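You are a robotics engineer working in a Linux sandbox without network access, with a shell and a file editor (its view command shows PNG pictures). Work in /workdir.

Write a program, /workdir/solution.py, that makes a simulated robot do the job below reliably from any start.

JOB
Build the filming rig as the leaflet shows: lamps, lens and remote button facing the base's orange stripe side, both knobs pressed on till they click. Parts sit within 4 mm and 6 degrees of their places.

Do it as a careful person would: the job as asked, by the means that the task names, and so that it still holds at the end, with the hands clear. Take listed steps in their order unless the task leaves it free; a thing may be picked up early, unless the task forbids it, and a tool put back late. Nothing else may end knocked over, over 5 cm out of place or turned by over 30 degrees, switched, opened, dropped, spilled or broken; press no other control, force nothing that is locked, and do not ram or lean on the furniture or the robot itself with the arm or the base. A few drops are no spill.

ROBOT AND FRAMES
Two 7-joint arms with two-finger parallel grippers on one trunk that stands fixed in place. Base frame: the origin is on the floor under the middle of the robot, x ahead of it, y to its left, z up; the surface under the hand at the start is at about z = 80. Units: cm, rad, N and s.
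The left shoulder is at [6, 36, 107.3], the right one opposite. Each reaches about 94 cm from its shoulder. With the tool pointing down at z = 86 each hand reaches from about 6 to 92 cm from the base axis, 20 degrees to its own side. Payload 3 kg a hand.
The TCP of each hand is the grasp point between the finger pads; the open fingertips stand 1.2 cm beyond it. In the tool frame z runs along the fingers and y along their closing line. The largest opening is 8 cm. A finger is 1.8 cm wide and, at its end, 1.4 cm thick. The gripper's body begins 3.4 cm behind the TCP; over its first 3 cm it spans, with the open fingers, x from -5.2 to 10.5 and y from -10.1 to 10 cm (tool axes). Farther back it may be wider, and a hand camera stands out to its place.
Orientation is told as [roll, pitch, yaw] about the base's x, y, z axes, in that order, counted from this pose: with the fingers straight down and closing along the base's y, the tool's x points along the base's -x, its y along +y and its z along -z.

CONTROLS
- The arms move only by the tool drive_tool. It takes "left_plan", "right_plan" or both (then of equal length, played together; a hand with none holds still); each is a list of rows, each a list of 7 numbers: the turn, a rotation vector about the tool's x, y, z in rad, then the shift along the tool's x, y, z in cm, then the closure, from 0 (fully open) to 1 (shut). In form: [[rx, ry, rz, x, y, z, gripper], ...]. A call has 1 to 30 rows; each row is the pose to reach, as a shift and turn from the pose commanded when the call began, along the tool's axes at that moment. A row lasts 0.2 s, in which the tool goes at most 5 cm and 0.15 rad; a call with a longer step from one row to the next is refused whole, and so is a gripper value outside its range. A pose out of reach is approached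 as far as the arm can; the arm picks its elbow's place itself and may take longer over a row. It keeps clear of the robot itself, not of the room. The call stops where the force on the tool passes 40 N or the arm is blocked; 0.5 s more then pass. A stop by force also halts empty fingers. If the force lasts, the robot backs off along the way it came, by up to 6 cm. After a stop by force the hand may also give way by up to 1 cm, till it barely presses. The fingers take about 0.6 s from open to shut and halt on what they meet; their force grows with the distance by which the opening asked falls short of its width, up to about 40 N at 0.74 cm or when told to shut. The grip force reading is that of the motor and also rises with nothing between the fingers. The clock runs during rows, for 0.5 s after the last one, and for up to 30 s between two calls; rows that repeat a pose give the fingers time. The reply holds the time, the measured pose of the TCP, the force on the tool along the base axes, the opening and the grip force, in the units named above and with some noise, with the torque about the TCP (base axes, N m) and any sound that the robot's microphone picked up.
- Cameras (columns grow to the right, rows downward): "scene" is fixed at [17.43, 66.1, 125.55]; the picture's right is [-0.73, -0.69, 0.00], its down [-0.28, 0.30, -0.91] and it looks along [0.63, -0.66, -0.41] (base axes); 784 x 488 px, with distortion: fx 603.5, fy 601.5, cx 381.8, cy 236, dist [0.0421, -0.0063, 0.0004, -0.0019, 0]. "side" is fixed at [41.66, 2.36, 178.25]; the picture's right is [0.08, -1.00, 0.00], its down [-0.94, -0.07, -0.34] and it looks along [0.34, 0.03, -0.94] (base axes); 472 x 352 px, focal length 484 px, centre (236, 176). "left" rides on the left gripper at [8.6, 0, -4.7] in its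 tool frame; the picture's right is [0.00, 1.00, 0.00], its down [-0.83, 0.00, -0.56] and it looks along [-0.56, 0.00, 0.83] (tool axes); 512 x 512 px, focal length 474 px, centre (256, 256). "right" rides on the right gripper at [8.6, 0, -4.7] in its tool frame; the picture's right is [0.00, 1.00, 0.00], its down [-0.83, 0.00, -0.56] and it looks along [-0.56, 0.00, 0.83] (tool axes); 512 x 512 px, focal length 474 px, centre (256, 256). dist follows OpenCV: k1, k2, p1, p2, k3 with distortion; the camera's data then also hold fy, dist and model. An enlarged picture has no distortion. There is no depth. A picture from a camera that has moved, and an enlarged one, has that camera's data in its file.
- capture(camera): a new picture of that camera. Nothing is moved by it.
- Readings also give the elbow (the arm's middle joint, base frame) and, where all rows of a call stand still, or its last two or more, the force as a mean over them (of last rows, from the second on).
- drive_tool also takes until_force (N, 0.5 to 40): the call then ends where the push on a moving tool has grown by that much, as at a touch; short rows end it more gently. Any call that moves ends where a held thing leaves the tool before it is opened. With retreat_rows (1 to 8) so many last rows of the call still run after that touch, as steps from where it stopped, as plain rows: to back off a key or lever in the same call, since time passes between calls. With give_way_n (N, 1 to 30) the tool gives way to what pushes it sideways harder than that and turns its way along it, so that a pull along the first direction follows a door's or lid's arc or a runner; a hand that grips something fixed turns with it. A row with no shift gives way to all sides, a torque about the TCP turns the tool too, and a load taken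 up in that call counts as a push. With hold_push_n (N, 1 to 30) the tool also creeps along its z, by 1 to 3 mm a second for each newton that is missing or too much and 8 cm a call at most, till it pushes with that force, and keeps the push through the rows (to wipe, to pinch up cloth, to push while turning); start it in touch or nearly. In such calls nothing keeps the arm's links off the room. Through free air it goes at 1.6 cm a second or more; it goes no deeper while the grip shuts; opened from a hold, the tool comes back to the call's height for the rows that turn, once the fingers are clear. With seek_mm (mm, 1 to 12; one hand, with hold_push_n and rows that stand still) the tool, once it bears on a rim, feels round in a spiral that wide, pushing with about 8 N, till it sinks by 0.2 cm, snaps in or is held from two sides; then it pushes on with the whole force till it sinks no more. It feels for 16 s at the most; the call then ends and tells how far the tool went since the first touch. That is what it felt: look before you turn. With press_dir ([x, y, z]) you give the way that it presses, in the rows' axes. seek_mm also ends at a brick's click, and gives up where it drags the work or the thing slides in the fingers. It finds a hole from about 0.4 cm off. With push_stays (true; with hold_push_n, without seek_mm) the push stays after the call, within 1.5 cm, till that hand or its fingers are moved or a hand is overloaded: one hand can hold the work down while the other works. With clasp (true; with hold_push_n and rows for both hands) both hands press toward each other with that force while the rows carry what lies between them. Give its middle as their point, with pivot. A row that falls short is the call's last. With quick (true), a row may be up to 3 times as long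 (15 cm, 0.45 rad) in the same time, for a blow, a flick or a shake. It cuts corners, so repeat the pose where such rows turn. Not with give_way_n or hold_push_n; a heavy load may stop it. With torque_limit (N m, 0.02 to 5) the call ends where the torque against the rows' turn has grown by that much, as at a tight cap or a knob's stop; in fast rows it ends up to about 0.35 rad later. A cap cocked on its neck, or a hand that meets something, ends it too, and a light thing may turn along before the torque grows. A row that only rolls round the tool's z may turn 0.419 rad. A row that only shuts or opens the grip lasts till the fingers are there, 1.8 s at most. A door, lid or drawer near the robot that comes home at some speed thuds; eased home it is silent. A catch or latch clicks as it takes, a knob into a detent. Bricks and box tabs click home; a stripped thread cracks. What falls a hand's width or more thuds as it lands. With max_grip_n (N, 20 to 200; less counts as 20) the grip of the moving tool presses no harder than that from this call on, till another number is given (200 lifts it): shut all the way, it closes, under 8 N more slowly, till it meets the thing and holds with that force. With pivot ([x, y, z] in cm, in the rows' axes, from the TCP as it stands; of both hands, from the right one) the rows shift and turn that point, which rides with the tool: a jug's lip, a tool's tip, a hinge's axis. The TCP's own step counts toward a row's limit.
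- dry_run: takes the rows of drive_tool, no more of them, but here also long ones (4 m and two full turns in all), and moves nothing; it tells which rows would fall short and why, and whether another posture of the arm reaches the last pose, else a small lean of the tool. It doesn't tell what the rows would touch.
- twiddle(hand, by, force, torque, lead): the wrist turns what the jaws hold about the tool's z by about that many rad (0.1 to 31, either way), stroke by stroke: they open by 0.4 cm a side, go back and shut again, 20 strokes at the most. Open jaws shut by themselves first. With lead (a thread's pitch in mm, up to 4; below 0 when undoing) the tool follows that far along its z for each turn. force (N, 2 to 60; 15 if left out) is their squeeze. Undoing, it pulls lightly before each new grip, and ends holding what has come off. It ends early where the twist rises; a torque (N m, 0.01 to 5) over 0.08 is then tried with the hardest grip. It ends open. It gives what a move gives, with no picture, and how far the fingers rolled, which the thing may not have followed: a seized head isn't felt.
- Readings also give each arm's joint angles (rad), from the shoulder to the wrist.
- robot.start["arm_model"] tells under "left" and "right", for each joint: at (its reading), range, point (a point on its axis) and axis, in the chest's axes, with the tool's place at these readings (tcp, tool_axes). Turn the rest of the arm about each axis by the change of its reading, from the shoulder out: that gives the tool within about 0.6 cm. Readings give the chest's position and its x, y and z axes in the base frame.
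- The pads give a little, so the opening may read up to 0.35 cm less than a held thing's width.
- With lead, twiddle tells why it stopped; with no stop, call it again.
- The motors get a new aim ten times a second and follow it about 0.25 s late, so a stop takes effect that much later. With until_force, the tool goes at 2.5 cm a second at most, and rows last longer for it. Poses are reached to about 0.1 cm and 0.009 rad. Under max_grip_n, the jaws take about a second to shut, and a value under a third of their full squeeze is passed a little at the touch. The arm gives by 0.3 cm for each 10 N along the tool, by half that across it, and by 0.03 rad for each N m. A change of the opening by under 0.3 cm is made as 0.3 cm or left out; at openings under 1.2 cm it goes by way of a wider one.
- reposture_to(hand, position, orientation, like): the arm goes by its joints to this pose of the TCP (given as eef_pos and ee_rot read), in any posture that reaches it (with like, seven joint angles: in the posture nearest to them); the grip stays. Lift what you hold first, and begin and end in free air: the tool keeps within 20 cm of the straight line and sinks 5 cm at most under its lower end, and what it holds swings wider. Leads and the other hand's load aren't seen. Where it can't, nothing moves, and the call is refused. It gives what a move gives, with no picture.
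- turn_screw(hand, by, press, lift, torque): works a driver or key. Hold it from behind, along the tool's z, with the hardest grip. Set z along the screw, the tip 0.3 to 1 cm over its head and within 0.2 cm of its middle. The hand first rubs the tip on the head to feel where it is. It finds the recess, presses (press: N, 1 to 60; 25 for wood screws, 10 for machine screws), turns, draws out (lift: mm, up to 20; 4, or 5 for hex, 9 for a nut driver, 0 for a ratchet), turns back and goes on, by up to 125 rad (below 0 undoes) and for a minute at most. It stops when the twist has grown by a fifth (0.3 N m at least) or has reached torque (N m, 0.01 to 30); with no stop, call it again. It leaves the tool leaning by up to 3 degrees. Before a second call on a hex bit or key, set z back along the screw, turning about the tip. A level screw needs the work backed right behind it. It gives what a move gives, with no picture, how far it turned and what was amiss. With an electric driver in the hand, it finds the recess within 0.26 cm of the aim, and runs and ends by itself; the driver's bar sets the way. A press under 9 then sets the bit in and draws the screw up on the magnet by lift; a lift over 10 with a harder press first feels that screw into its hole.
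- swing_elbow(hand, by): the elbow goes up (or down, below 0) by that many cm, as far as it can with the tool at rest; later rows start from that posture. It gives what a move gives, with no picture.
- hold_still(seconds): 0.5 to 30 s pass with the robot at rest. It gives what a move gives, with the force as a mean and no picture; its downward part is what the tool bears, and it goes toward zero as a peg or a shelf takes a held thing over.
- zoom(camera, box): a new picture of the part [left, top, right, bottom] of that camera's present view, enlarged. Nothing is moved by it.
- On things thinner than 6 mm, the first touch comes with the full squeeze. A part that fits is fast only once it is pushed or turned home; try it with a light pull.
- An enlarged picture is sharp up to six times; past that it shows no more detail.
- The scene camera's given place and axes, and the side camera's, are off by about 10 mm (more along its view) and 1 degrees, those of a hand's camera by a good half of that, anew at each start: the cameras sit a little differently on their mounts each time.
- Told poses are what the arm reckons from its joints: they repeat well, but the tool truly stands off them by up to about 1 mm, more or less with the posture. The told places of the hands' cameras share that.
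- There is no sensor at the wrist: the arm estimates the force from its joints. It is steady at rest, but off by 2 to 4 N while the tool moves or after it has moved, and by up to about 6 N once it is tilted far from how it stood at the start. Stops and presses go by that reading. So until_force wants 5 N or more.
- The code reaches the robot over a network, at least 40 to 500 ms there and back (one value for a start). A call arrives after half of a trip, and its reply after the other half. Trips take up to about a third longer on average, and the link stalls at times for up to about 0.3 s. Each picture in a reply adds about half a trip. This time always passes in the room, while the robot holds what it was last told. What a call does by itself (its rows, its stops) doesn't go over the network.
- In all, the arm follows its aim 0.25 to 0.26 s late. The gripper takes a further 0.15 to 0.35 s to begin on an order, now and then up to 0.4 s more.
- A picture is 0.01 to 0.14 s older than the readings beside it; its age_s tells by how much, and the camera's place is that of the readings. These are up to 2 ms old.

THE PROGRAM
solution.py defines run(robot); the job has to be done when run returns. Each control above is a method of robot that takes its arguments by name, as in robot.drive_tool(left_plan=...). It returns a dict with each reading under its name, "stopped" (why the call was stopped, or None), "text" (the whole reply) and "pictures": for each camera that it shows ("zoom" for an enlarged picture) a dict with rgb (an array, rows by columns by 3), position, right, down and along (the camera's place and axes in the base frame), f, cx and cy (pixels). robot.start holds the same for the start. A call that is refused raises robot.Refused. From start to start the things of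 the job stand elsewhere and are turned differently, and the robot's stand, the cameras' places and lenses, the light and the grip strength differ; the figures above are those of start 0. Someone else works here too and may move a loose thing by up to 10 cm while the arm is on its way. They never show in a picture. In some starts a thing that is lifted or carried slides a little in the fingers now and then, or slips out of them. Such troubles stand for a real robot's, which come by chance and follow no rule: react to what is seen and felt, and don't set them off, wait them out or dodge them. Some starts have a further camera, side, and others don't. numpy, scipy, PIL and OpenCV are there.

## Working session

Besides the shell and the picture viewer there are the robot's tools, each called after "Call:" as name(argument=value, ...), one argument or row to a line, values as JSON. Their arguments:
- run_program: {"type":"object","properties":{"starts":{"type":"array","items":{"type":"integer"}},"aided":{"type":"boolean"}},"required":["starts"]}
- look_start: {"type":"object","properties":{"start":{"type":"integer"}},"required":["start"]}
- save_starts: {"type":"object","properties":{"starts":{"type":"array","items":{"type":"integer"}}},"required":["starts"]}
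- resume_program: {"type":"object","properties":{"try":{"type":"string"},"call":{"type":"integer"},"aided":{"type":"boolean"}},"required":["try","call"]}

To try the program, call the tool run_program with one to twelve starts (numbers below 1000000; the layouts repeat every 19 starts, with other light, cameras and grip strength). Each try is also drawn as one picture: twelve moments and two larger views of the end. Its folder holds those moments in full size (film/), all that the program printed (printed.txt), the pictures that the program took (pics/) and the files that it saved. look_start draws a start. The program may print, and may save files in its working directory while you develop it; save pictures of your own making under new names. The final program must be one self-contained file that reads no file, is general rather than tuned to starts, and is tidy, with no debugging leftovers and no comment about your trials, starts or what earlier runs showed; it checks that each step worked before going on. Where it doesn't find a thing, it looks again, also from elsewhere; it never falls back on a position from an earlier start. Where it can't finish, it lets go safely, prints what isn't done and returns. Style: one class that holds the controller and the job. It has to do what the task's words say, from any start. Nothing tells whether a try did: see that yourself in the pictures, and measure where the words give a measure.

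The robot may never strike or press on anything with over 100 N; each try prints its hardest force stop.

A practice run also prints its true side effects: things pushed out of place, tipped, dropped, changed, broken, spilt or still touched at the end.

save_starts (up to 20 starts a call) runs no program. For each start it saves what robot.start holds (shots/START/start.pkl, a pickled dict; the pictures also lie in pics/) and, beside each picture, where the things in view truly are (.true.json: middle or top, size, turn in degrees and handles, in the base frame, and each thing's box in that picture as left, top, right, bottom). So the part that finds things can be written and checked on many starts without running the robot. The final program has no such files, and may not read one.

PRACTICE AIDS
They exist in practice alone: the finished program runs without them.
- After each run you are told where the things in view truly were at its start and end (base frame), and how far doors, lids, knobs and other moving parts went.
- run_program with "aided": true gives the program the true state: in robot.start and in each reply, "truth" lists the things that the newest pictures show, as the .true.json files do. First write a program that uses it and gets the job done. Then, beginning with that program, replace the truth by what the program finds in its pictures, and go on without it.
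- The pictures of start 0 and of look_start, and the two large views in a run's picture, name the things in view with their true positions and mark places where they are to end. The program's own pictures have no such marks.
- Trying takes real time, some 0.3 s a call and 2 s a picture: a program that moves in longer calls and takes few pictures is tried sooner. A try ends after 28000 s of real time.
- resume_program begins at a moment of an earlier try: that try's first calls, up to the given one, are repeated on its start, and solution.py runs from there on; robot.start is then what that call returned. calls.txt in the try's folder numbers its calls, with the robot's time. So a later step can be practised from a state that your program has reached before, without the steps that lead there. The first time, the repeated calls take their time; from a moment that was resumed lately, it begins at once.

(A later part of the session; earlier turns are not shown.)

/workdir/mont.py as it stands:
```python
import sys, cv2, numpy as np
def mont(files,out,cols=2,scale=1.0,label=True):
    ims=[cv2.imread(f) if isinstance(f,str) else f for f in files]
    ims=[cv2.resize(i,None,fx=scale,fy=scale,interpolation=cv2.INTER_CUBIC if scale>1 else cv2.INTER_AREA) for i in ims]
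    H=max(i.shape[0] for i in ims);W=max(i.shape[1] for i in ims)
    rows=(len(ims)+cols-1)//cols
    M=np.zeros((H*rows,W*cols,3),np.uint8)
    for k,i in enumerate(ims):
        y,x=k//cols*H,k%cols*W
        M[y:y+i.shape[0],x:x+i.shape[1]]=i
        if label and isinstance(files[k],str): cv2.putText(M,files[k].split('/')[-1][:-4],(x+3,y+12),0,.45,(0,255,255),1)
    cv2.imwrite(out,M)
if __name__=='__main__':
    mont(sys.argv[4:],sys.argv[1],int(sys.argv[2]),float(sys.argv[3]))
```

```bash
cd /workdir; cat dev/harness.py; cat dev/off.py; cat dev/simplan.py; cat /tmp/ed.py; ls dev
```

```text
# ================================================================ DEV HARNESS
import pickle as _pk, time as _tm, traceback as _tb
np.set_printoptions(precision=3, suppress=True, linewidth=200)
_DROPS = DROPSPEC; _ARMED = [None, 0]; _TODO = []; _RNG = [None]; _STEP = [None]
_LOG = []; _F = [None]; _B = [None]; _N = [0]
def _w(*a):
    b = _B[0]
    if _F[0]: print(f"[{b.reading.get('time_s', 0):6.1f} c{_N[0]}]", *a, file=_F[0], flush=True)
def _snapthing(t): return dict(kind=t.kind, pose=t.pose.copy(), cov=t.cov, lost=t.lost, strayed=t.strayed, step=t.step and t.step.name)
def _state(b):
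    return dict(things=[_snapthing(t) for t in b.things], floor=b.floor, mat=b.mat and b.mat.pose,
                hands=[{k: (list(v) if k == 'failures' else v if k != 'load' else v and [t is v for t in b.things].index(True)) for k, v in vars(h).items()} for h in b.hands], working=b.working and b.working.name)
class _Spy:
    def __init__(s, r): s._r = r; s.start = r.start; s.Refused = r.Refused
    def __getattr__(s, n):
        f = getattr(s._r, n)
        def g(**k):
            _N[0] += 1
            if not _B[0].__dict__.get('working') or _B[0].working.load is None: _ARMED[0] = None
            cut = n == 'drive_tool' and _ARMED[0] is not None and 'until_force' not in k
            if cut:
                key = next(a for a in k if a.endswith('_plan')); rows = k[key]
                if _ARMED[0] >= len(rows) and _ARMED[1] == 0: _ARMED[0] -= len(rows); _ARMED[1] = 1; cut = False
                else:
                    i = min(_ARMED[0], len(rows) - 1); rows = (rows + rows[-1:] * 4)[:i + 4]; _ARMED[0] = None
                    k = {**k, key: [r_[:6] + [max(0, 1 - (_B[0].working.span + 1.5) / 8) if j >= i else r_[6]] for j, r_ in enumerate(rows)]}
                    _w('DROP', _B[0].working.load.kind, 'row', i)
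            try:
                r = f(**k)
                if cut: r['stopped'] = 'the held thing left the tool'
            except Exception as e: _w('REFUSED', n, str(e)[:300]); raise
            if n == 'zoom':
                d = dict(r['pictures']['zoom']); d['jpg'] = cv2.imencode('.png', d.pop('rgb'))[1]
                _LOG.append(dict(data=d, cam=k['camera'], call=_N[0], state=_state(_B[0]), width=_B[0].reading[k['camera'] + '_grip_width'], fits=[], truth=r.get('truth')))
                _w('picture', len(_LOG) - 1)
            elif n == 'dry_run':
                if 'every row is in reach' not in r['text']: _w('dry', r['text'][:260].replace('\n', ' '))
            else:
                h = k.get('hand') or ('left' if 'left_plan' in k else 'right')
                o = {a: b for a, b in k.items() if not a.endswith('_plan') and a != 'press_dir'}
                extra = [l for l in r['text'].split('\n') if any(w in l for w in ('sound', 'heard', 'click', 'thud', 'first touch', 'short'))]
                _w(n[:5], h[0], len(k.get(h + '_plan', [])), o or '', r[h + '_eef_pos'], 'F', r[h + '_contact_force'], 'w', r[h + '_grip_width'], 'j', np.round(r[h + '_joint angles'], 1).tolist(), (r['stopped'] or '')[:50], *extra)
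            return r
        return g
def _wrap(name, after=None):
    f = getattr(RigBuilder, name)
    def g(self, *a, **k):
        t0 = _tm.process_time()
        try: r = f(self, *a, **k)
        except Exception as e:
            _w('EXC in', name, repr(e)); raise
        if after: after(self, r, _tm.process_time() - t0, *a)
        return r
    setattr(RigBuilder, name, g)
_obs = observe
def observe(picture, form, belief, others=()):
    r = _obs(picture, form, belief, others)
    kind = next((k for k, v in SHAPES.items() if v is form), 'fingers')
    if _B[0] and _B[0].mat is not None:
        d = r and difference(r.pose, belief.pose)
        _w('  obs', kind, r and f'q{r.quality:.2f} s{r.share:.2f} d{d[:3].round(2)} {np.degrees(d[3:]).round(1)} sd{np.sqrt(np.diag(r.cov))[:3].round(2)}')
        if _LOG: _LOG[-1]['fits'].append(dict(kind=kind, prior=belief.pose, cov=belief.cov, pose=r and r.pose, q=r and r.quality))
    return r
def _deg(p): return np.degrees(difference(p, np.eye(4))[3:]).round(1)
def _after_survey(b, r, t):
    _w('survey cpu', round(t), 'floor', round(b.floor, 3), 'mat', b.mat.pose[:3, 3], 'eyes', *[difference(h.eye, h.mount) for h in b.hands])
    for t in b.things: _w('  ', t.kind, 'LOST' if t.lost else (apply(t.pose, t.form.middle).round(2), _deg(t.pose)))
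def _after_plan(b, m, t, step):
    _STEP[0] = step.name
    o = [(np.degrees(bearing(m.hand, p)[0][:2]).round(), round(np.degrees(bearing(m.hand, p)[1])), round(float(spare_reach(m.hand, p)), 1)) for p in (m.part.pose @ m.alike @ m.grasp, m.place @ m.grasp)]
    _w('PLAN', step.name, m.hand.name, f'cost {m.cost:.1f} w{m.width}', '' if m.joint is step else 'STATION ' + (m.joint.name if m.joint else str(m.place[:3, 3].round())), m.grasp[:3, 3], *o[0], '->', *o[1], f'cpu {t:.1f}')
def _after_step(b, r, t, step):
    if step.name in b.rig:
        seat = b.rig[step.parent].pose @ step.seat
        d = difference(nearest_alike(step.kind, b.rig[step.name].pose, seat), seat)
        _w('DONE', step.name, d[:3].round(2), np.degrees(d[3:]).round(1), 'abs', apply(b.rig[step.name].pose, SHAPES[step.kind].middle).round(2), _deg(b.rig[step.name].pose))
def _after_find(b, r, t, part):
    _w('FOUND', part.kind, apply(part.pose, part.form.middle).round(2), _deg(part.pose), 'cpu', round(t), _true(part))
def _after_inspect(b, r, t):
    _w('INSPECTED open', [s.name for s in b.open_steps()][:3], 'lost', [t.kind for t in b.things if t.lost])
_NAMES = {'base': 'rig base', 'lamp': 'lamp head', 'battery': 'battery pack'}
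def _true(t):
    tr = _LOG and _LOG[-1]['truth']
    if not tr: return ''
    tr = tr['things'] if isinstance(tr, dict) else tr
    m = apply(t.pose, t.form.middle); c = [x for x in tr if _NAMES.get(t.kind, t.kind) in x['name']]
    if not c: return 'no truth'
    x = min(c, key=lambda x: norm(m - x['centre'])); e = m - x['centre']
    return f"err {e.round(2)} tilt {x['tilt']}/{np.degrees(np.arccos(np.clip(t.pose[2, 2], -1, 1))):.0f}" + (' BIG' if norm(e) > .45 else '')
def _after_track(b, r, t, picture, thing, *d):
    if b.mat is not None and _true(thing): _w('  trk', thing.kind, r, _true(thing))
_wrap('track', _after_track)
def _after_clasp(b, r, t, *a):
    if r and _STEP[0] in _TODO:
        _TODO.remove(_STEP[0]); _ARMED[:] = [int(_RNG[0].integers(1, 10)), 0]
_wrap('clasp', _after_clasp)
_wrap('survey', _after_survey); _wrap('plan', _after_plan); _wrap('advance', _after_step); _wrap('find_again', _after_find); _wrap('inspect', _after_inspect)
def _after_pick(b, r, t, kind, pictures, least, *a):
    if b.backdrops: _w('  pick', kind, len(pictures), least, f'cpu {t:.0f}')
_wrap('pick_out', _after_pick)
def _after_accept(b, r, t, part, place, least):
    if b.backdrops: _w('  accept' if r else '  reject', part.kind, f'q{place.quality:.2f} e{place.evidence:.0f}', apply(place.pose, part.form.middle).round(1), _true(part) if r else '')
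_wrap('accept', _after_accept)
for _n in ('drag', 'find_in_seat', 'take', 'insert', 'stand', 'press_knob', 'recover', 'set_down'): _wrap(_n, (lambda n: lambda b, r, t, *a: _w('<', n, r if isinstance(r, (bool, np.bool_)) else ''))(_n))
_init = RigBuilder.__init__
def _newinit(self, robot):
    _B[0] = self; _init(self, _Spy(robot))
    _RNG[0] = np.random.default_rng(int(robot.start['pictures']['left']['rgb'].sum()))
    if isinstance(_DROPS, int): _TODO[:] = [STEPS[i].name for i in _RNG[0].permutation(16)[:_DROPS]]
    else: _TODO[:] = _DROPS
    if _TODO: _w('to drop', _TODO)
RigBuilder.__init__ = _newinit
_RESUME = RESUMESPEC
def _restore(b, robot):
    L = _pk.load(open(f'/workdir/runs/{_RESUME[0]}/log.pkl', 'rb')); e = next(x for x in L['log'] if x['call'] == _RESUME[1]); st = e['state']
    def things(st): return [Record(kind=t['kind'], form=SHAPES[t['kind']], pose=t['pose'], cov=t['cov'], lost=t['lost'], strayed=t.get('strayed', False), step=next((s for s in STEPS if s.name == t['step']), None)) for t in st['things']]
    b.robot = _Spy(robot); b.things = things(st); b.floor = st['floor']; b.clicks = 0; b.mirages = []
    b.rig = {t.step.name: t for t in b.things if t.step}; b.rig['base'] = b.things[0]; b.racks = [t for t in b.things if t.kind.endswith('rack')]
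    b.hands = [Record(**{'failures': [], **h}) for h in st['hands']]
    for h in b.hands: h.load = None if h.load is None else b.things[h.load]
    b.working = next(h for h in b.hands if h.name == st['working']); b.mat = Record(form=SHAPES['mat'], pose=st['mat']); b.room = [b.mat, *surroundings(b.mat.pose)]
    b.reading = robot.hold_still(seconds=0.5); _N[0] = _RESUME[1] + 1
    b.robot.start = {'left_joint angles': [-0.012, -0.119, -0.005, 2.063, 0.0, 1.197, -0.017], 'right_joint angles': [0.171, -0.044, 0.082, 1.998, 0.003, 1.187, 0.251]}
    b.backdrops = []; _LOG[:] = L['log'][:13]
    for x in L['log'][:12]:
        d = dict(x['data']); d['rgb'] = cv2.imdecode(d['jpg'], 1); p = picture_from(d); p.hand = next(h for h in b.hands if h.name == x['cam']); p.opening = x['width']
        p.tool = b.camera_pose(d) @ inverse(p.hand.mount); b.backdrops.append(backdrop(b.located(p), [t for t in things(L['log'][12]['state']) if t.kind in PARTS and not t.lost]))
    b.survey = lambda: None
    _RNG[0] = np.random.default_rng(1); _TODO[:] = _DROPS or []
if _RESUME:
    def _newinit(self, robot): _B[0] = self; self.reading = {}; _restore(self, robot)
    RigBuilder.__init__ = _newinit
_run = run
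def run(robot):
    _F[0] = open('trace.txt', 'w')
    try: _run(robot)
    except Exception:
        _w(_tb.format_exc()); print('FAILED', _tb.format_exc()[-400:])
    finally:
        b = _B[0]
        _pk.dump(dict(log=_LOG, end=_state(b)), open('log.pkl', 'wb'))
        print('time', b.reading['time_s'], 'done', len(b.rig) - 1)
"""offline helpers: rebuild the builder from a run's log"""
import pickle, glob, sys, types, os
sys.path.insert(0,'/workdir')
import numpy as np, cv2
np.set_printoptions(precision=3, suppress=True, linewidth=200)
G = {}
exec(''.join(open(f).read() for f in sorted(glob.glob('/workdir/src/[a-e]_*.py'))), G)
globals().update({k: v for k, v in G.items() if not k.startswith('__')})
from mont import mont
def rundir(r):
    return r if os.path.isdir(r) else sorted(glob.glob(f'/workdir/runs/*{r}'))[-1]
def load(r): return pickle.load(open(rundir(r) + '/log.pkl', 'rb'))
def builder(state):
    b = RigBuilder.__new__(RigBuilder)
    b.floor = state['floor']; b.failed_moves = []; b.mirages = []; b.rig = {}; b.things = []
    for t in state['things']:
        st = next((s for s in STEPS if s.name == t['step']), None)
        b.things.append(Record(kind=t['kind'], form=SHAPES[t['kind']], pose=t['pose'], cov=t['cov'], lost=t['lost'], strayed=t.get('strayed', False), step=st))
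        if st: b.rig[st.name] = b.things[-1]
        if t['kind'] == 'base': b.rig['base'] = b.things[-1]
    b.racks = [t for t in b.things if t.kind.endswith('rack')]
    b.hands = [Record(**{'failures': [], **h}) for h in state['hands']]
    for h in b.hands: h.load = b.things[h.load] if isinstance(h.load, int) and h.load is not None and h.load is not False else None
    if state['mat'] is not None:
        b.mat = Record(form=SHAPES['mat'], pose=state['mat'], lost=False)
        b.room = [b.mat, *surroundings(b.mat.pose)]
    b.working = b.hands[0]
    return b
def pic(e, hands=None):
    d = dict(e['data']); d['rgb'] = cv2.imdecode(d['jpg'], 1)
    p = picture_from(d); p.rgb = d['rgb']
    h = Record(**next(h for h in (hands or e['state']['hands']) if h['name'] == e['cam']))
    p.hand, p.opening = h, e['width']
    p.tool = RigBuilder.camera_pose(d) @ inverse(h.mount); p.camera = p.tool @ h.eye
    return RigBuilder.located(p)
def draw(p, items, z=2, others=()):
    im = cv2.resize(p.rgb[..., ::-1].copy(), None, fx=z, fy=z, interpolation=cv2.INTER_CUBIC)
    for form, pose, col in items:
        rows = edges_seen(form, apply(inverse(pose), p.camera[:3, 3]))
        pts = apply(pose, rows[:, :3]); pts = pts[shown(p, pts, others)] if len(pts) else pts
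        for u, v in project(p, pts)[0] if len(pts) else []:
            cv2.circle(im, (int(((u + .5) * z - .5) * 16), int(((v + .5) * z - .5) * 16)), 14, col, -1, cv2.LINE_AA, 4)
    return im
def show(r, idx, out, z=1.5, cols=2, crop=None, marks=True):
    L = load(r); ims = []
    for i in idx:
        e = L['log'][i]; p = pic(e, L['end']['hands']); items = []
        for f in e['fits'] if marks else []:
            if f['pose'] is not None and f['kind'] in SHAPES: items.append((SHAPES[f['kind']], f['pose'], (255, 0, 255) if f['q'] > .45 else (255, 0, 0)))
        im = draw(p, items, z)
        if crop: im = im[int(crop[1] * z):int(crop[3] * z), int(crop[0] * z):int(crop[2] * z)].copy()
        cv2.putText(im, str(i), (5, 20), 0, .7, (255, 255, 0), 2); ims.append(im)
    mont(ims, out, cols, 1)
if __name__ == '__main__':
    a = sys.argv
    show(a[1], [int(x) for x in a[2].split()], a[3], float(a[4]) if len(a) > 4 else 1.5, int(a[5]) if len(a) > 5 else 2, [int(x) for x in a[6].split()] if len(a) > 6 and a[6] else None, len(a) <= 7)
"""plans the whole job offline for a layout, from nominal places"""
import sys; sys.path.insert(0,'/workdir/dev')
from off import *
import json
ST=load('008_start3')['end']
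NAMES={'rig base':'base','lamp head':'lamp','battery pack':'battery','camera cradle':'cradle','pocket camera':'camera','stick microphone':'microphone','microphone windshield':'windshield','shutter remote':'remote','lamp knob':'knob'}
def nominal(base):
    b=builder(ST); B=shift([*base,80.5]); b.things=[]; b.rig={}; b.floor=80.5
    def add(k,p): b.things.append(Record(kind=k,form=SHAPES[k],pose=B@shift(p),cov=doubt(.05,.005),lost=False,step=None)); return b.things[-1]
    b.rig['base']=add('base',(0,0,0)); b.racks=[add('narrow rack',(-1,20.5,0)),add('wide rack',(-2,-21.5,0))]
    for k,p in [('long post',(-10,20.5,.4)),('long post',(2,20.5,.4)),('short post',(-4,20.5,.4)),('microphone',(8,20.5,.4)),('lamp',(-10,29,0)),('lamp',(0,29,0)),('cradle',(9.5,31,0)),('knob',(-10,36,0)),('knob',(-4,36,0)),('battery',(-10.5,-30,0)),('battery',(-10.5,-36,0)),('camera',(-2,-33,0)),('windshield',(6.5,-33,0)),('remote',(-8.5,-21.5,.4)),('blue filter',(-2,-21.5,.4)),('orange filter',(4.5,-21.5,.4))]: add(k,p)
    b.mat=Record(form=SHAPES['mat'],pose=B@shift([-.8,0,0]),lost=False); b.room=[b.mat,*surroundings(b.mat.pose)]
    return b
import time
def go(b,steps=STEPS):
    for st in steps:
        for _ in range(4):
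            t0=time.process_time()
            moves=b.moves_for([p for p in b.things if p.kind==st.kind and not p.step],st)
            if not moves: print('  ',st.name,'NONE'); p=[p for p in b.things if p.kind==st.kind and not p.step][0]; p.pose=b.rig[st.parent].pose@st.seat; break
            m=moves[0]; p=m.part
            o=[(np.degrees(bearing(m.hand,t)[0][:2]).round(),round(np.degrees(bearing(m.hand,t)[1])),round(float(spare_reach(m.hand,t)),1), round(float(clearance(t[None],hand_form(m.width,m.width+1.2),b.known(p)+b.room)[0]),2)) for t in (p.pose@m.alike@m.grasp,m.place@m.grasp)]
            print(f'   {st.name:14s}',m.hand.name[0],f'{m.cost:4.1f} w{m.width}','' if m.joint is st else 'STATION '+(m.joint.name if m.joint else str(m.place[:3,3].round())),m.grasp[:3,3].round(2),*o[0],'->',*o[1],f'cpu {time.process_time()-t0:.1f}')
            p.pose=m.place
            if m.joint is st: break
        p.step=st; b.rig[st.name]=p; p.pose=b.rig[st.parent].pose@st.seat
if __name__=='__main__':
    for a in sys.argv[1:]:
        print(a); go(nominal([float(x) for x in a.split(',')]))
def sub(f,a,b,n=1):
    s=open(f).read(); assert s.count(a)==n,(a,s.count(a)); open(f,'w').write(s.replace(a,b))
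A,B,C,D,J=['/workdir/src/'+n+'.py' for n in ('a_geometry','b_shapes','c_vision','d_plan','e_job')]
__pycache__
ba.py
base_a.txt
base_b.txt
core.py
dropgen.py
drops0.pkl
drops1.pkl
droptest.py
edgeq.py
exp_wind.py
finds.py
fit1.py
fit2.py
fit3.py
harness.py
he3.pkl
he6.pkl
kin.py
lib.py
lm.py
models.py
off.py
simplan.py
src_v1
stats.pkl
sv.py
t1.py
t2.py
t3.py
t4.py
t5.py
t6.py
t7.py
tri.py
vt.py
```

```bash
cd /workdir; grep -E "PLAN|DONE|EXC in adv|FOUND|DROP" runs/021_start55/trace.txt | cut -c1-200 | sed -n 30,60p
```

```text
[ 750.1 c268] PLAN right lamp right cost 0.6 w5.6  [0. 0. 5.] [-0. -0.] 0 12.7 -> [ 0. -0.] 4 4.3 cpu 2.7
[ 798.6 c284] DONE right lamp [ 0.02 -0.03 -0.02] [-0.   0.7 -1.4] abs [ 79.79 -16.06  94.37] [-0.   0.1  2.3]
[ 804.8 c286] PLAN left lamp left cost 0.7 w5.6  [0. 0. 5.] [-0. -7.] 0 20.6 -> [-0. -7.] 0 3.6 cpu 1.1
[ 817.1 c293] EXC in advance RuntimeError('the lamp slipped out of the fingers')
[ 892.2 c312] FOUND lamp [67.19 23.81 83.96] [-0.1  0.  -0.8] cpu 98 err [-0.01 -0.09 -0.04] tilt 0/0
[ 892.2 c313] PLAN left lamp left cost 0.7 w5.6  [0. 0. 5.] [-0. -7.] -1 21.3 -> [ 0. -7.] 0 3.6 cpu 0.8
[ 963.6 c331] DONE left lamp [-0.02 -0.07  0.03] [0.1 0.3 0.2] abs [79.66  5.84 94.41] [ 0.   0.1 -0.4]
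[ 982.1 c334] PLAN right battery right cost 1.8 w3.8  [0.7 0.  4.3] [ 6. -4.] 57 29.4 -> [ 0. -7.] 3 4.2 cpu 2.0
[1010.8 c348] DONE right battery [0. 0. 0.] [0. 0. 0.] abs [ 81.3  -15.98  93.89] [-0.1  0.1  2.2]
[1010.8 c349] PLAN left battery right cost 5.5 w1.6 STATION [57. -5. 80.] [0.  0.  4.2] [-0.  0.] -29 32.7 -> [ 0. -0.] 45 21.3 cpu 3.6
[1045.0 c364] PLAN left battery left cost 3.1 w3.8  [0.7 0.  4.6] [-11. -11.] -45 19.6 -> [ -0. -15.] 0 3.4 cpu 4.7
[1063.6 c375] PLAN left battery left cost 5.2 w3.8 STATION [57. -5. 80.] [0.454 0.003 4.9  ] [ -0. -15.] -1 2.6 -> [-20. -20.] -45 23.1 cpu 2.1
[1080.1 c383] PLAN left battery left cost 3.1 w3.8  [0.7 0.  4.6] [-11. -10.] -46 19.5 -> [ -0. -15.] -1 3.4 cpu 4.3
[1110.9 c397] DONE left battery [0. 0. 0.] [0. 0. 0.] abs [81.26  5.89 93.95] [-0.1  0.2 -0.5]
[1116.8 c399] PLAN orange filter right cost 5.5 w0.3  [ 0.  -0.8  7.9] [34.  3.] 88 3.3 -> [34. -0.] 89 2.7 cpu 1.4
[1144.9 c413] DONE orange filter [0. 0. 0.] [0. 0. 0.] abs [77.91  5.83 95.14] [ 0.1  1.8 -0.6]
[1144.9 c414] PLAN blue filter right cost 2.2 w0.3  [0.  0.  7.9] [-0.  4.] 90 8.8 -> [-0.  0.] 92 5.1 cpu 1.1
[1156.3 c420] EXC in advance RuntimeError('the blue filter slipped out of the fingers')
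[1226.4 c440] FOUND blue filter [ 75.86 -26.63  84.71] [ 10.9  -0.1 179.6] cpu 64 err [ 0.16 -0.13 -0.09] tilt 7/7
[1226.4 c441] PLAN blue filter right cost 2.5 w0.3  [0.  0.  7.9] [0. 7.] 90 7.1 -> [-0.  3.] 90 3.4 cpu 2.2
[1301.8 c460] DONE blue filter [-0.01 -0.02 -0.03] [0.1 1.2 0.2] abs [ 78.14 -16.2   95.2 ] [-0.1  4.6  0. ]
[1329.3 c462] PLAN right knob left cost 3.8 w1.8 STATION [57.  6. 80.] [0.  0.  1.7] [-0. -0.] -10 19.1 -> [ 0. -0.] -30 21.6 cpu 8.7
[1359.1 c477] PLAN right knob right cost 1.6 w1.8  [0.  0.  1.7] [ 3. -6.] 30 16.5 -> [-0. -4.] 0 4.4 cpu 5.3
[1388.4 c492] DONE right knob [0. 0. 0.] [ 0.  0. -0.] abs [ 79.84 -16.07  97.86] [-0.1  3.4 -0.1]
[1393.8 c494] PLAN left knob left cost 2.2 w1.8  [0.  0.  1.7] [ 0. -7.] 3 15.4 -> [-0. -4.] 0 1.3 cpu 1.0
[1403.1 c501] DROP knob row 1
[1405.0 c501] EXC in advance RuntimeError('the knob slipped out of the fingers')
[1455.2 c520] FOUND knob [76.41 20.81 81.4 ] [  7.7 -19.   43.9] cpu 26 err [ -3.39  36.81 -16.5 ] tilt 3/20 BIG
[1455.2 c521] PLAN left knob left cost 2.6 w1.8  [0.  0.  1.7] [ -0. -10.] -107 12.0 -> [ -0. -11.] -1 3.9 cpu 0.9
[1515.9 c538] FOUND knob [76.41 20.79 81.34] [-59.5 -75.  -59.6] cpu 32 err [ -3.39  36.79 -16.56] tilt 3/90 BIG
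[1515.9 c539] PLAN left knob left cost 28.0 w1.8 STATION [57.  5. 81.] [0.62 0.   1.45] [0. 0.] -77 8.8 -> [ 0. -0.] -45 22.3 cpu 13.1
```

```bash
cd /workdir; for s in 42 45 46 51; do echo == $s; grep -E "PLAN|DONE|EXC in adv|FOUND|DROP|< drag" runs/021_start$s/trace.txt | cut -c1-190 | grep -vE "DONE" | tail -32; done
```

```text
== 42
[ 945.1 c296] EXC in advance RuntimeError('no grasp brings the long post to its place')
[1219.0 c349] FOUND long post [85.89 20.11 81.32] [-55.6 -86.2 -86.7] cpu 228 err [ 9.49  5.51 -7.78] tilt 31/89 BIG
[1262.3 c354] < drag True
[1262.3 c354] EXC in advance RuntimeError('no grasp brings the long post to its place')
[1345.2 c376] FOUND long post [74.61 11.52 85.12] [ 68.3 -65.5  74.6] cpu 60 err [ 0.11  0.12 -0.18] tilt 90/86
[1345.2 c377] PLAN left post left cost 10.6 w1.58 STATION [52. 16. 80.] [-0.779  0.     7.65 ] [-34.  -3.] -87 12.1 -> [60. -0.] -90 19.0 cpu 7.7
[1401.5 c391] PLAN left post left cost 0.5 w1.58  [0.  0.  9.3] [-1. -0.] 0 31.1 -> [ 0. -0.] 0 9.6 cpu 0.3
[1417.9 c400] PLAN left post left cost 0.2 w1.58  [ 0.106  0.008 11.58 ] [-0. -0.] 0 8.7 -> [-0.  1.] 0 8.9 cpu 0.1
[1443.5 c413] PLAN cradle left cost 1.1 w6.2  [0.  0.  3.4] [0. 0.] 0 4.7 -> [-0. -0.] 0 5.8 cpu 0.9
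[1483.8 c429] PLAN camera right cost 1.6 w5.38  [0.  0.  3.4] [-0. -7.] 0 18.1 -> [ 0. -7.] 1 3.1 cpu 0.6
[1495.1 c436] DROP camera row 6
[1498.1 c436] EXC in advance RuntimeError('the camera slipped out of the fingers')
[1577.1 c458] FOUND camera [ 67.34 -10.87  82.79] [ 63.9 -97.4  73.8] cpu 71 err [ 0.14 -0.07 -0.21] tilt 106/104
[1577.1 c459] PLAN camera right cost 29.5 w5.38 STATION [53.  7. 82.] [0.869 0.    2.067] [ -3. -20.] 82 20.2 -> [-11.  11.] 45 13.4 cpu 6.3
[1631.8 c473] PLAN camera right cost 6.1 w5.38 STATION [62. 16. 80.] [0.  0.  3.4] [ 17. -17.] 45 27.0 -> [ -0. -66.] 180 13.2 cpu 2.9
[1673.8 c491] PLAN camera left cost 1.0 w5.38  [0.  0.  3.4] [-0.  0.] 0 21.3 -> [0. 1.] -179 5.1 cpu 0.5
[1718.9 c512] PLAN right lamp left cost 0.9 w5.6  [0. 0. 5.] [-0. -7.] 0 26.7 -> [-0. -7.] -1 2.3 cpu 0.9
[1755.3 c527] PLAN left lamp left cost 0.5 w5.6  [0. 0. 5.] [0. 0.] 0 14.3 -> [ 0. -0.] 0 9.1 cpu 0.6
[1799.7 c543] PLAN right battery right cost 1.6 w3.8  [0.7 0.  4.3] [ 0. -0.] 72 29.7 -> [0. 0.] -1 3.0 cpu 8.5
[1829.3 c558] PLAN left battery right cost 8.1 w3.8 STATION [52.  5. 80.] [0.7 0.  4.3] [ 16. -18.] 41 39.9 -> [-47. -47.] 135 15.5 cpu 8.0
[1879.9 c575] PLAN left battery left cost 1.2 w3.8  [0.7 0.  4.3] [0. 0.] -45 24.7 -> [-0.  0.] 0 6.3 cpu 1.0
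[1916.3 c591] PLAN orange filter right cost 5.5 w0.3  [0.  0.8 7.9] [33. -0.] 87 9.2 -> [34.  0.] 90 2.4 cpu 1.8
[1931.2 c600] PLAN orange filter right cost 7.2 w0.3 STATION blue filter [0.007 0.808 7.925] [34.  0.] 90 0.7 -> [34. -0.] 90 11.3 cpu 1.0
[1936.2 c603] PLAN orange filter right cost 7.7 w0.3 STATION blue filter [0.004 0.808 7.937] [34. -0.] 90 9.1 -> [34.  3.] 89 9.6 cpu 0.9
[1963.0 c613] PLAN orange filter left cost 2.8 w2.4  [0.  0.  7.5] [ -0. -12.] 0 4.0 -> [ -0. -12.] 0 13.4 cpu 1.4
[1999.1 c629] PLAN blue filter right cost 2.3 w0.3  [0.  0.  7.9] [-0.  7.] 90 10.1 -> [-0.  3.] 90 4.8 cpu 1.5
[2012.8 c638] PLAN blue filter right cost 1.6 w0.3  [-0.006 -0.877  9.144] [-0.  3.] 90 1.6 -> [-11.   3.] 90 2.2 cpu 0.5
[2038.9 c646] EXC in advance RuntimeError('the right hand was stopped on its way')
[2040.7 c648] PLAN blue filter right cost 3.3 w0.3  [-0.021 -0.892  9.133] [-17.   4.] 90 0.8 -> [-10.   3.] 90 2.5 cpu 0.7
[2084.6 c660] PLAN right knob left cost 2.2 w1.8  [0.  0.  1.7] [ -1. -15.] -4 22.6 -> [  0. -14.] 0 3.4 cpu 2.2
[2117.3 c677] EXC in advance RuntimeError('the knob or the right lamp is not where it was')
[2566.4 c823] EXC in advance LookupError('the blue filter is not to be found')
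== 45
[ 417.3 c160] PLAN left post left cost 0.5 w1.58  [0.  0.  9.3] [0. 0.] -1 12.2 -> [-0.  0.] 0 8.3 cpu 0.4
[ 430.8 c167] DROP long post row 4
[ 433.8 c167] EXC in advance RuntimeError('the long post slipped out of the fingers')
[ 458.5 c176] FOUND long post [69.05  0.9  87.6 ] [ 0.   0.1 -0.2] cpu 2 err [-0.05 -0.1   0.  ] tilt 0/0
[ 458.5 c177] PLAN left post left cost 0.6 w1.58  [0.  0.  9.3] [0. 0.] 0 8.3 -> [-0. -0.] 0 8.4 cpu 0.4
[ 497.9 c196] PLAN cradle left cost 1.2 w6.2  [0. 0. 3.] [-0.  7.] 0 5.7 -> [ 0. -7.] -180 4.5 cpu 0.8
[ 516.5 c203] DROP cradle row 1
[ 518.7 c203] EXC in advance RuntimeError('the cradle slipped out of the fingers')
[ 588.8 c222] FOUND cradle [76.84 20.91 82.24] [0.1 0.1 0.2] cpu 69 err [-0.06  0.01  0.04] tilt 0/0
[ 588.8 c223] PLAN cradle left cost 1.2 w6.2  [0. 0. 3.] [0. 7.] 0 5.7 -> [ 0. -7.] -179 4.5 cpu 1.1
[ 680.0 c245] PLAN camera right cost 1.4 w5.38  [0.  0.  3.4] [-0. -0.] 0 20.9 -> [-0.  1.] 1 11.7 cpu 0.9
[ 708.8 c260] PLAN right lamp right cost 1.2 w5.6  [0. 0. 5.] [0. 0.] 44 24.5 -> [0. 0.] 180 15.0 cpu 1.4
[ 754.8 c278] PLAN left lamp left cost 0.5 w5.6  [0. 0. 5.] [-0.  0.] 0 17.1 -> [ 0. -0.] 0 7.7 cpu 0.9
[ 766.5 c285] DROP lamp row 5
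[ 769.6 c285] EXC in advance RuntimeError('the lamp slipped out of the fingers')
[ 912.9 c316] FOUND lamp [69.21  5.93 85.41] [38.   0.1 -0.1] cpu 170 err [-0.09 -0.07  0.11] tilt 38/38
[ 946.6 c318] PLAN left lamp right cost 4.9 w2.6 STATION [46.  1. 80.] [0.  0.  5.8] [-7.  0.] 90 4.7 -> [-32.  32.] 45 8.7 cpu 3.0
[ 982.4 c333] PLAN left lamp left cost 0.5 w5.6  [0. 0. 5.] [-0. -0.] -45 27.9 -> [ 0. -0.] 1 8.0 cpu 1.0
[1045.9 c354] PLAN right battery right cost 1.2 w3.8  [0.7 0.  4.3] [ 0. -0.] 1 28.2 -> [-0.  0.] 0 12.4 cpu 2.3
[1075.5 c369] PLAN left battery right cost 1.4 w3.8  [0.7 0.  4.3] [ 0. -1.] 33 49.4 -> [0. 0.] 0 4.5 cpu 0.9
[1108.9 c384] PLAN orange filter right cost 2.2 w0.3  [0.  0.  7.9] [-2. -3.] 89 15.2 -> [-0.  0.] 90 7.5 cpu 0.8
[1144.0 c399] PLAN blue filter right cost 2.2 w0.3  [0.  0.  7.9] [-0.  4.] 90 19.2 -> [0. 0.] 90 15.8 cpu 0.9
[1165.4 c410] PLAN blue filter right cost 0.6 w0.3  [ 0.013 -1.491  8.708] [0. 3.] 90 12.4 -> [-14.   2.] 91 12.7 cpu 0.4
[1202.5 c421] PLAN right knob right cost 1.6 w1.8  [0.  0.  1.7] [ 5. -4.] 51 2.6 -> [-0. -5.] 0 15.7 cpu 2.6
[1245.9 c438] EXC in advance RuntimeError('the knob or the right lamp is not where it was')
[1346.1 c459] FOUND blue filter [ 58.28 -19.42  80.63] [-50.1  79.4  50.4] cpu 73 err [-0.02 -0.12  0.03] tilt 90/90
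[1391.4 c464] < drag True
[1391.4 c464] EXC in advance RuntimeError('no grasp brings the blue filter to its place')
[1452.7 c483] FOUND blue filter [ 50.24 -23.32  80.63] [-57.6  72.4  51.7] cpu 46 err [ 0.04 -0.02  0.03] tilt 87/88
[1485.4 c485] PLAN blue filter left cost 12.2 w2.4  [1.13 0.   7.2 ] [-12.  -2.] -109 11.8 -> [ -0. -74.] -180 8.5 cpu 9.9
[1552.4 c507] PLAN right knob right cost 1.4 w1.8  [0.  0.  1.7] [ 0. -0.] 0 23.3 -> [-0.  3.] 0 12.6 cpu 2.5
[1589.8 c524] PLAN left knob left cost 1.3 w1.8  [0.  0.  1.7] [ 0. -0.] -10 22.4 -> [-0.  2.] 0 6.2 cpu 1.5
== 46
[ 721.2 c249] PLAN short post left cost 0.6 w1.58  [0.  0.  5.9] [ 0. -0.] 0 35.6 -> [ 0. -0.] -90 10.4 cpu 0.8
[ 771.5 c270] PLAN left post left cost 0.5 w1.58  [0.  0.  9.3] [-0.  0.] 1 28.1 -> [ 0. -0.] 0 14.3 cpu 0.5
[ 805.8 c285] PLAN cradle left cost 0.9 w6.2  [0. 0. 3.] [0. 8.] 0 7.1 -> [0. 7.] -1 8.0 cpu 1.1
[ 845.5 c301] PLAN camera right cost 1.4 w5.38  [0.  0.  3.4] [-0.  0.] 0 20.6 -> [0. 0.] -1 5.1 cpu 0.8
[ 856.5 c308] DROP camera row 1
[ 858.7 c308] EXC in advance RuntimeError('the camera slipped out of the fingers')
[ 933.4 c327] FOUND camera [ 65.11 -28.14  82.75] [-0.1  0.1 -0.2] cpu 75 err [ 0.01  0.06 -0.05] tilt 0/0
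[ 933.4 c328] PLAN camera right cost 1.0 w5.38  [0.  0.  3.4] [-0.  0.] 0 20.6 -> [-0.  1.] -1 4.6 cpu 0.6
[1016.3 c348] PLAN right lamp left cost 0.6 w5.6  [0. 0. 5.] [ 0. -0.] 0 19.4 -> [-0.  1.] 0 4.0 cpu 1.7
[1048.3 c363] PLAN left lamp left cost 0.5 w5.6  [0. 0. 5.] [0. 0.] 0 29.3 -> [0. 0.] 1 13.7 cpu 0.6
[1088.2 c379] PLAN right battery right cost 1.3 w3.8  [0.7 0.  4.3] [ 0. -0.] 0 28.9 -> [0. 0.] 0 7.6 cpu 2.2
[1123.1 c395] PLAN left battery left cost 1.4 w3.8  [0.7 0.  4.3] [-0.  0.] 1 13.5 -> [-0.  0.] 1 11.0 cpu 1.0
[1138.7 c402] EXC in advance RuntimeError('the battery slipped out of the fingers')
[1212.5 c423] FOUND battery [56.11  1.35 81.24] [ -4.8 -89.9  -4.8] cpu 54 err [-0.09 -0.05 -0.06] tilt 90/90
[1212.5 c424] PLAN left battery left cost 8.0 w3.8 STATION [46.  5. 80.] [0.7 0.  4.3] [ -3. -24.] -6 26.9 -> [66. -0.] -90 12.3 cpu 7.7
[1253.5 c430] EXC in advance RuntimeError('the battery slipped out of the fingers')
[1342.6 c451] FOUND battery [55.69  1.44 81.25] [ -5.2 -89.8  -5.1] cpu 85 err [-0.01  0.04 -0.05] tilt 90/90
[1342.6 c452] PLAN left battery left cost 8.0 w3.8 STATION [46.  5. 80.] [-0.7  0.   4.3] [ -3. -24.] -7 27.4 -> [66. -0.] -90 12.3 cpu 8.9
[1397.4 c466] PLAN left battery left cost 1.3 w3.8  [0.7 0.  4.3] [-0. -0.] -90 29.3 -> [0. 0.] 1 11.0 cpu 0.7
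[1451.1 c486] PLAN orange filter right cost 3.4 w0.3  [ 0.  -0.8  7.9] [24.  3.] 89 12.4 -> [24.  2.] 90 4.1 cpu 1.2
[1462.2 c493] DROP orange filter row 7
[1465.5 c493] EXC in advance RuntimeError('the orange filter slipped out of the fingers')
[1548.8 c515] FOUND orange filter [79.12  5.68 80.79] [ -7.  -82.   -6.8] cpu 72 err [ 0.22 -0.02 -0.01] tilt 83/82
[1548.8 c515] < drag False
[1548.8 c515] EXC in advance RuntimeError('no grasp brings the orange filter to its place')
[1922.8 c601] FOUND orange filter [79.19  5.71 80.77] [ -6.8 -82.   -6.8] cpu 211 err [ 0.29  0.01 -0.03] tilt 83/82
[1922.8 c601] < drag False
[1922.8 c601] EXC in advance RuntimeError('no grasp brings the orange filter to its place')
[2370.2 c703] FOUND orange filter [79.06  5.7  80.76] [-113.9   10.6  132.1] cpu 242 err [ 0.16  0.   -0.04] tilt 83/82
[2370.2 c703] < drag False
[2370.2 c703] EXC in advance RuntimeError('no grasp brings the orange filter to its place')
[2919.4 c838] EXC in advance LookupError('the orange filter is not to be found')
== 51
[  84.7 c28] PLAN microphone left cost 1.1 w1.8  [0.  0.  5.9] [ 3. -6.] 23 2.6 -> [-4. -6.] -30 9.9 cpu 0.5
[  97.5 c34] EXC in advance RuntimeError('the microphone slipped out of the fingers')
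[ 167.6 c53] FOUND microphone [85.29 25.4  84.46] [  0.1  -0.2 103.3] cpu 76 err [-0.01 -0.   -0.04] tilt 0/0
[ 167.6 c54] PLAN microphone left cost 1.5 w1.8  [0.62 0.   5.9 ] [ 0. -0.] -17 1.3 -> [0. 0.] -30 8.0 cpu 0.4
[ 238.7 c74] PLAN remote right cost 1.2 w3  [0.  0.  4.2] [-0. -1.] -1 15.2 -> [ 0. -0.] 0 3.4 cpu 0.5
[ 249.5 c81] DROP remote row 2
[ 251.7 c81] EXC in advance RuntimeError('the remote slipped out of the fingers')
[ 324.7 c102] FOUND remote [73.91 -7.43 83.62] [89.5  0.6 -0.6] cpu 61 err [-0.09 -0.03  0.02] tilt 90/89
[ 324.7 c103] PLAN remote right cost 11.6 w1.2 STATION [56.  5. 80.] [0.    1.969 5.033] [14.  1.] 90 9.3 -> [-53. -53.] 135 11.9 cpu 4.8
[ 380.8 c117] PLAN remote right cost 1.4 w3  [0.  0.  4.2] [-0.  0.] 45 15.5 -> [ 0. -0.] 0 3.5 cpu 0.2
[ 418.4 c136] PLAN windshield right cost 1.4 w3.4  [0.  0.  3.3] [  9. -12.] 37 6.7 -> [  8. -13.] 30 2.8 cpu 0.2
[ 432.6 c143] DROP windshield row 5
[ 435.4 c143] EXC in advance RuntimeError('the windshield slipped out of the fingers')
[ 502.9 c165] FOUND windshield [ 76.42 -11.61  83.3 ] [ -28.2 -117.4  -16.3] cpu 42 err [-0.08  0.09 -0.  ] tilt 120/120
[ 502.9 c165] < drag False
[ 502.9 c165] EXC in advance RuntimeError('no grasp brings the windshield to its place')
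[ 654.2 c202] FOUND windshield [ 76.42 -11.67  83.42] [ -28.6 -117.8  -16.3] cpu 70 err [-0.08  0.03  0.12] tilt 120/121
[ 654.2 c202] < drag False
[ 654.2 c202] EXC in advance RuntimeError('no grasp brings the windshield to its place')
[ 812.5 c238] FOUND windshield [ 76.38 -11.68  83.46] [ -28.1 -117.1  -16.3] cpu 89 err [-0.12  0.02  0.16] tilt 120/120
[ 812.5 c238] < drag False
[ 812.5 c238] EXC in advance RuntimeError('no grasp brings the windshield to its place')
[1236.7 c340] FOUND windshield [ 76.41 -11.65  83.43] [ -28.4 -117.6  -16.3] cpu 218 err [-0.09  0.05  0.13] tilt 120/120
[1236.7 c340] < drag False
[1236.7 c340] EXC in advance RuntimeError('no grasp brings the windshield to its place')
[1748.5 c478] EXC in advance LookupError('the windshield is not to be found')
```

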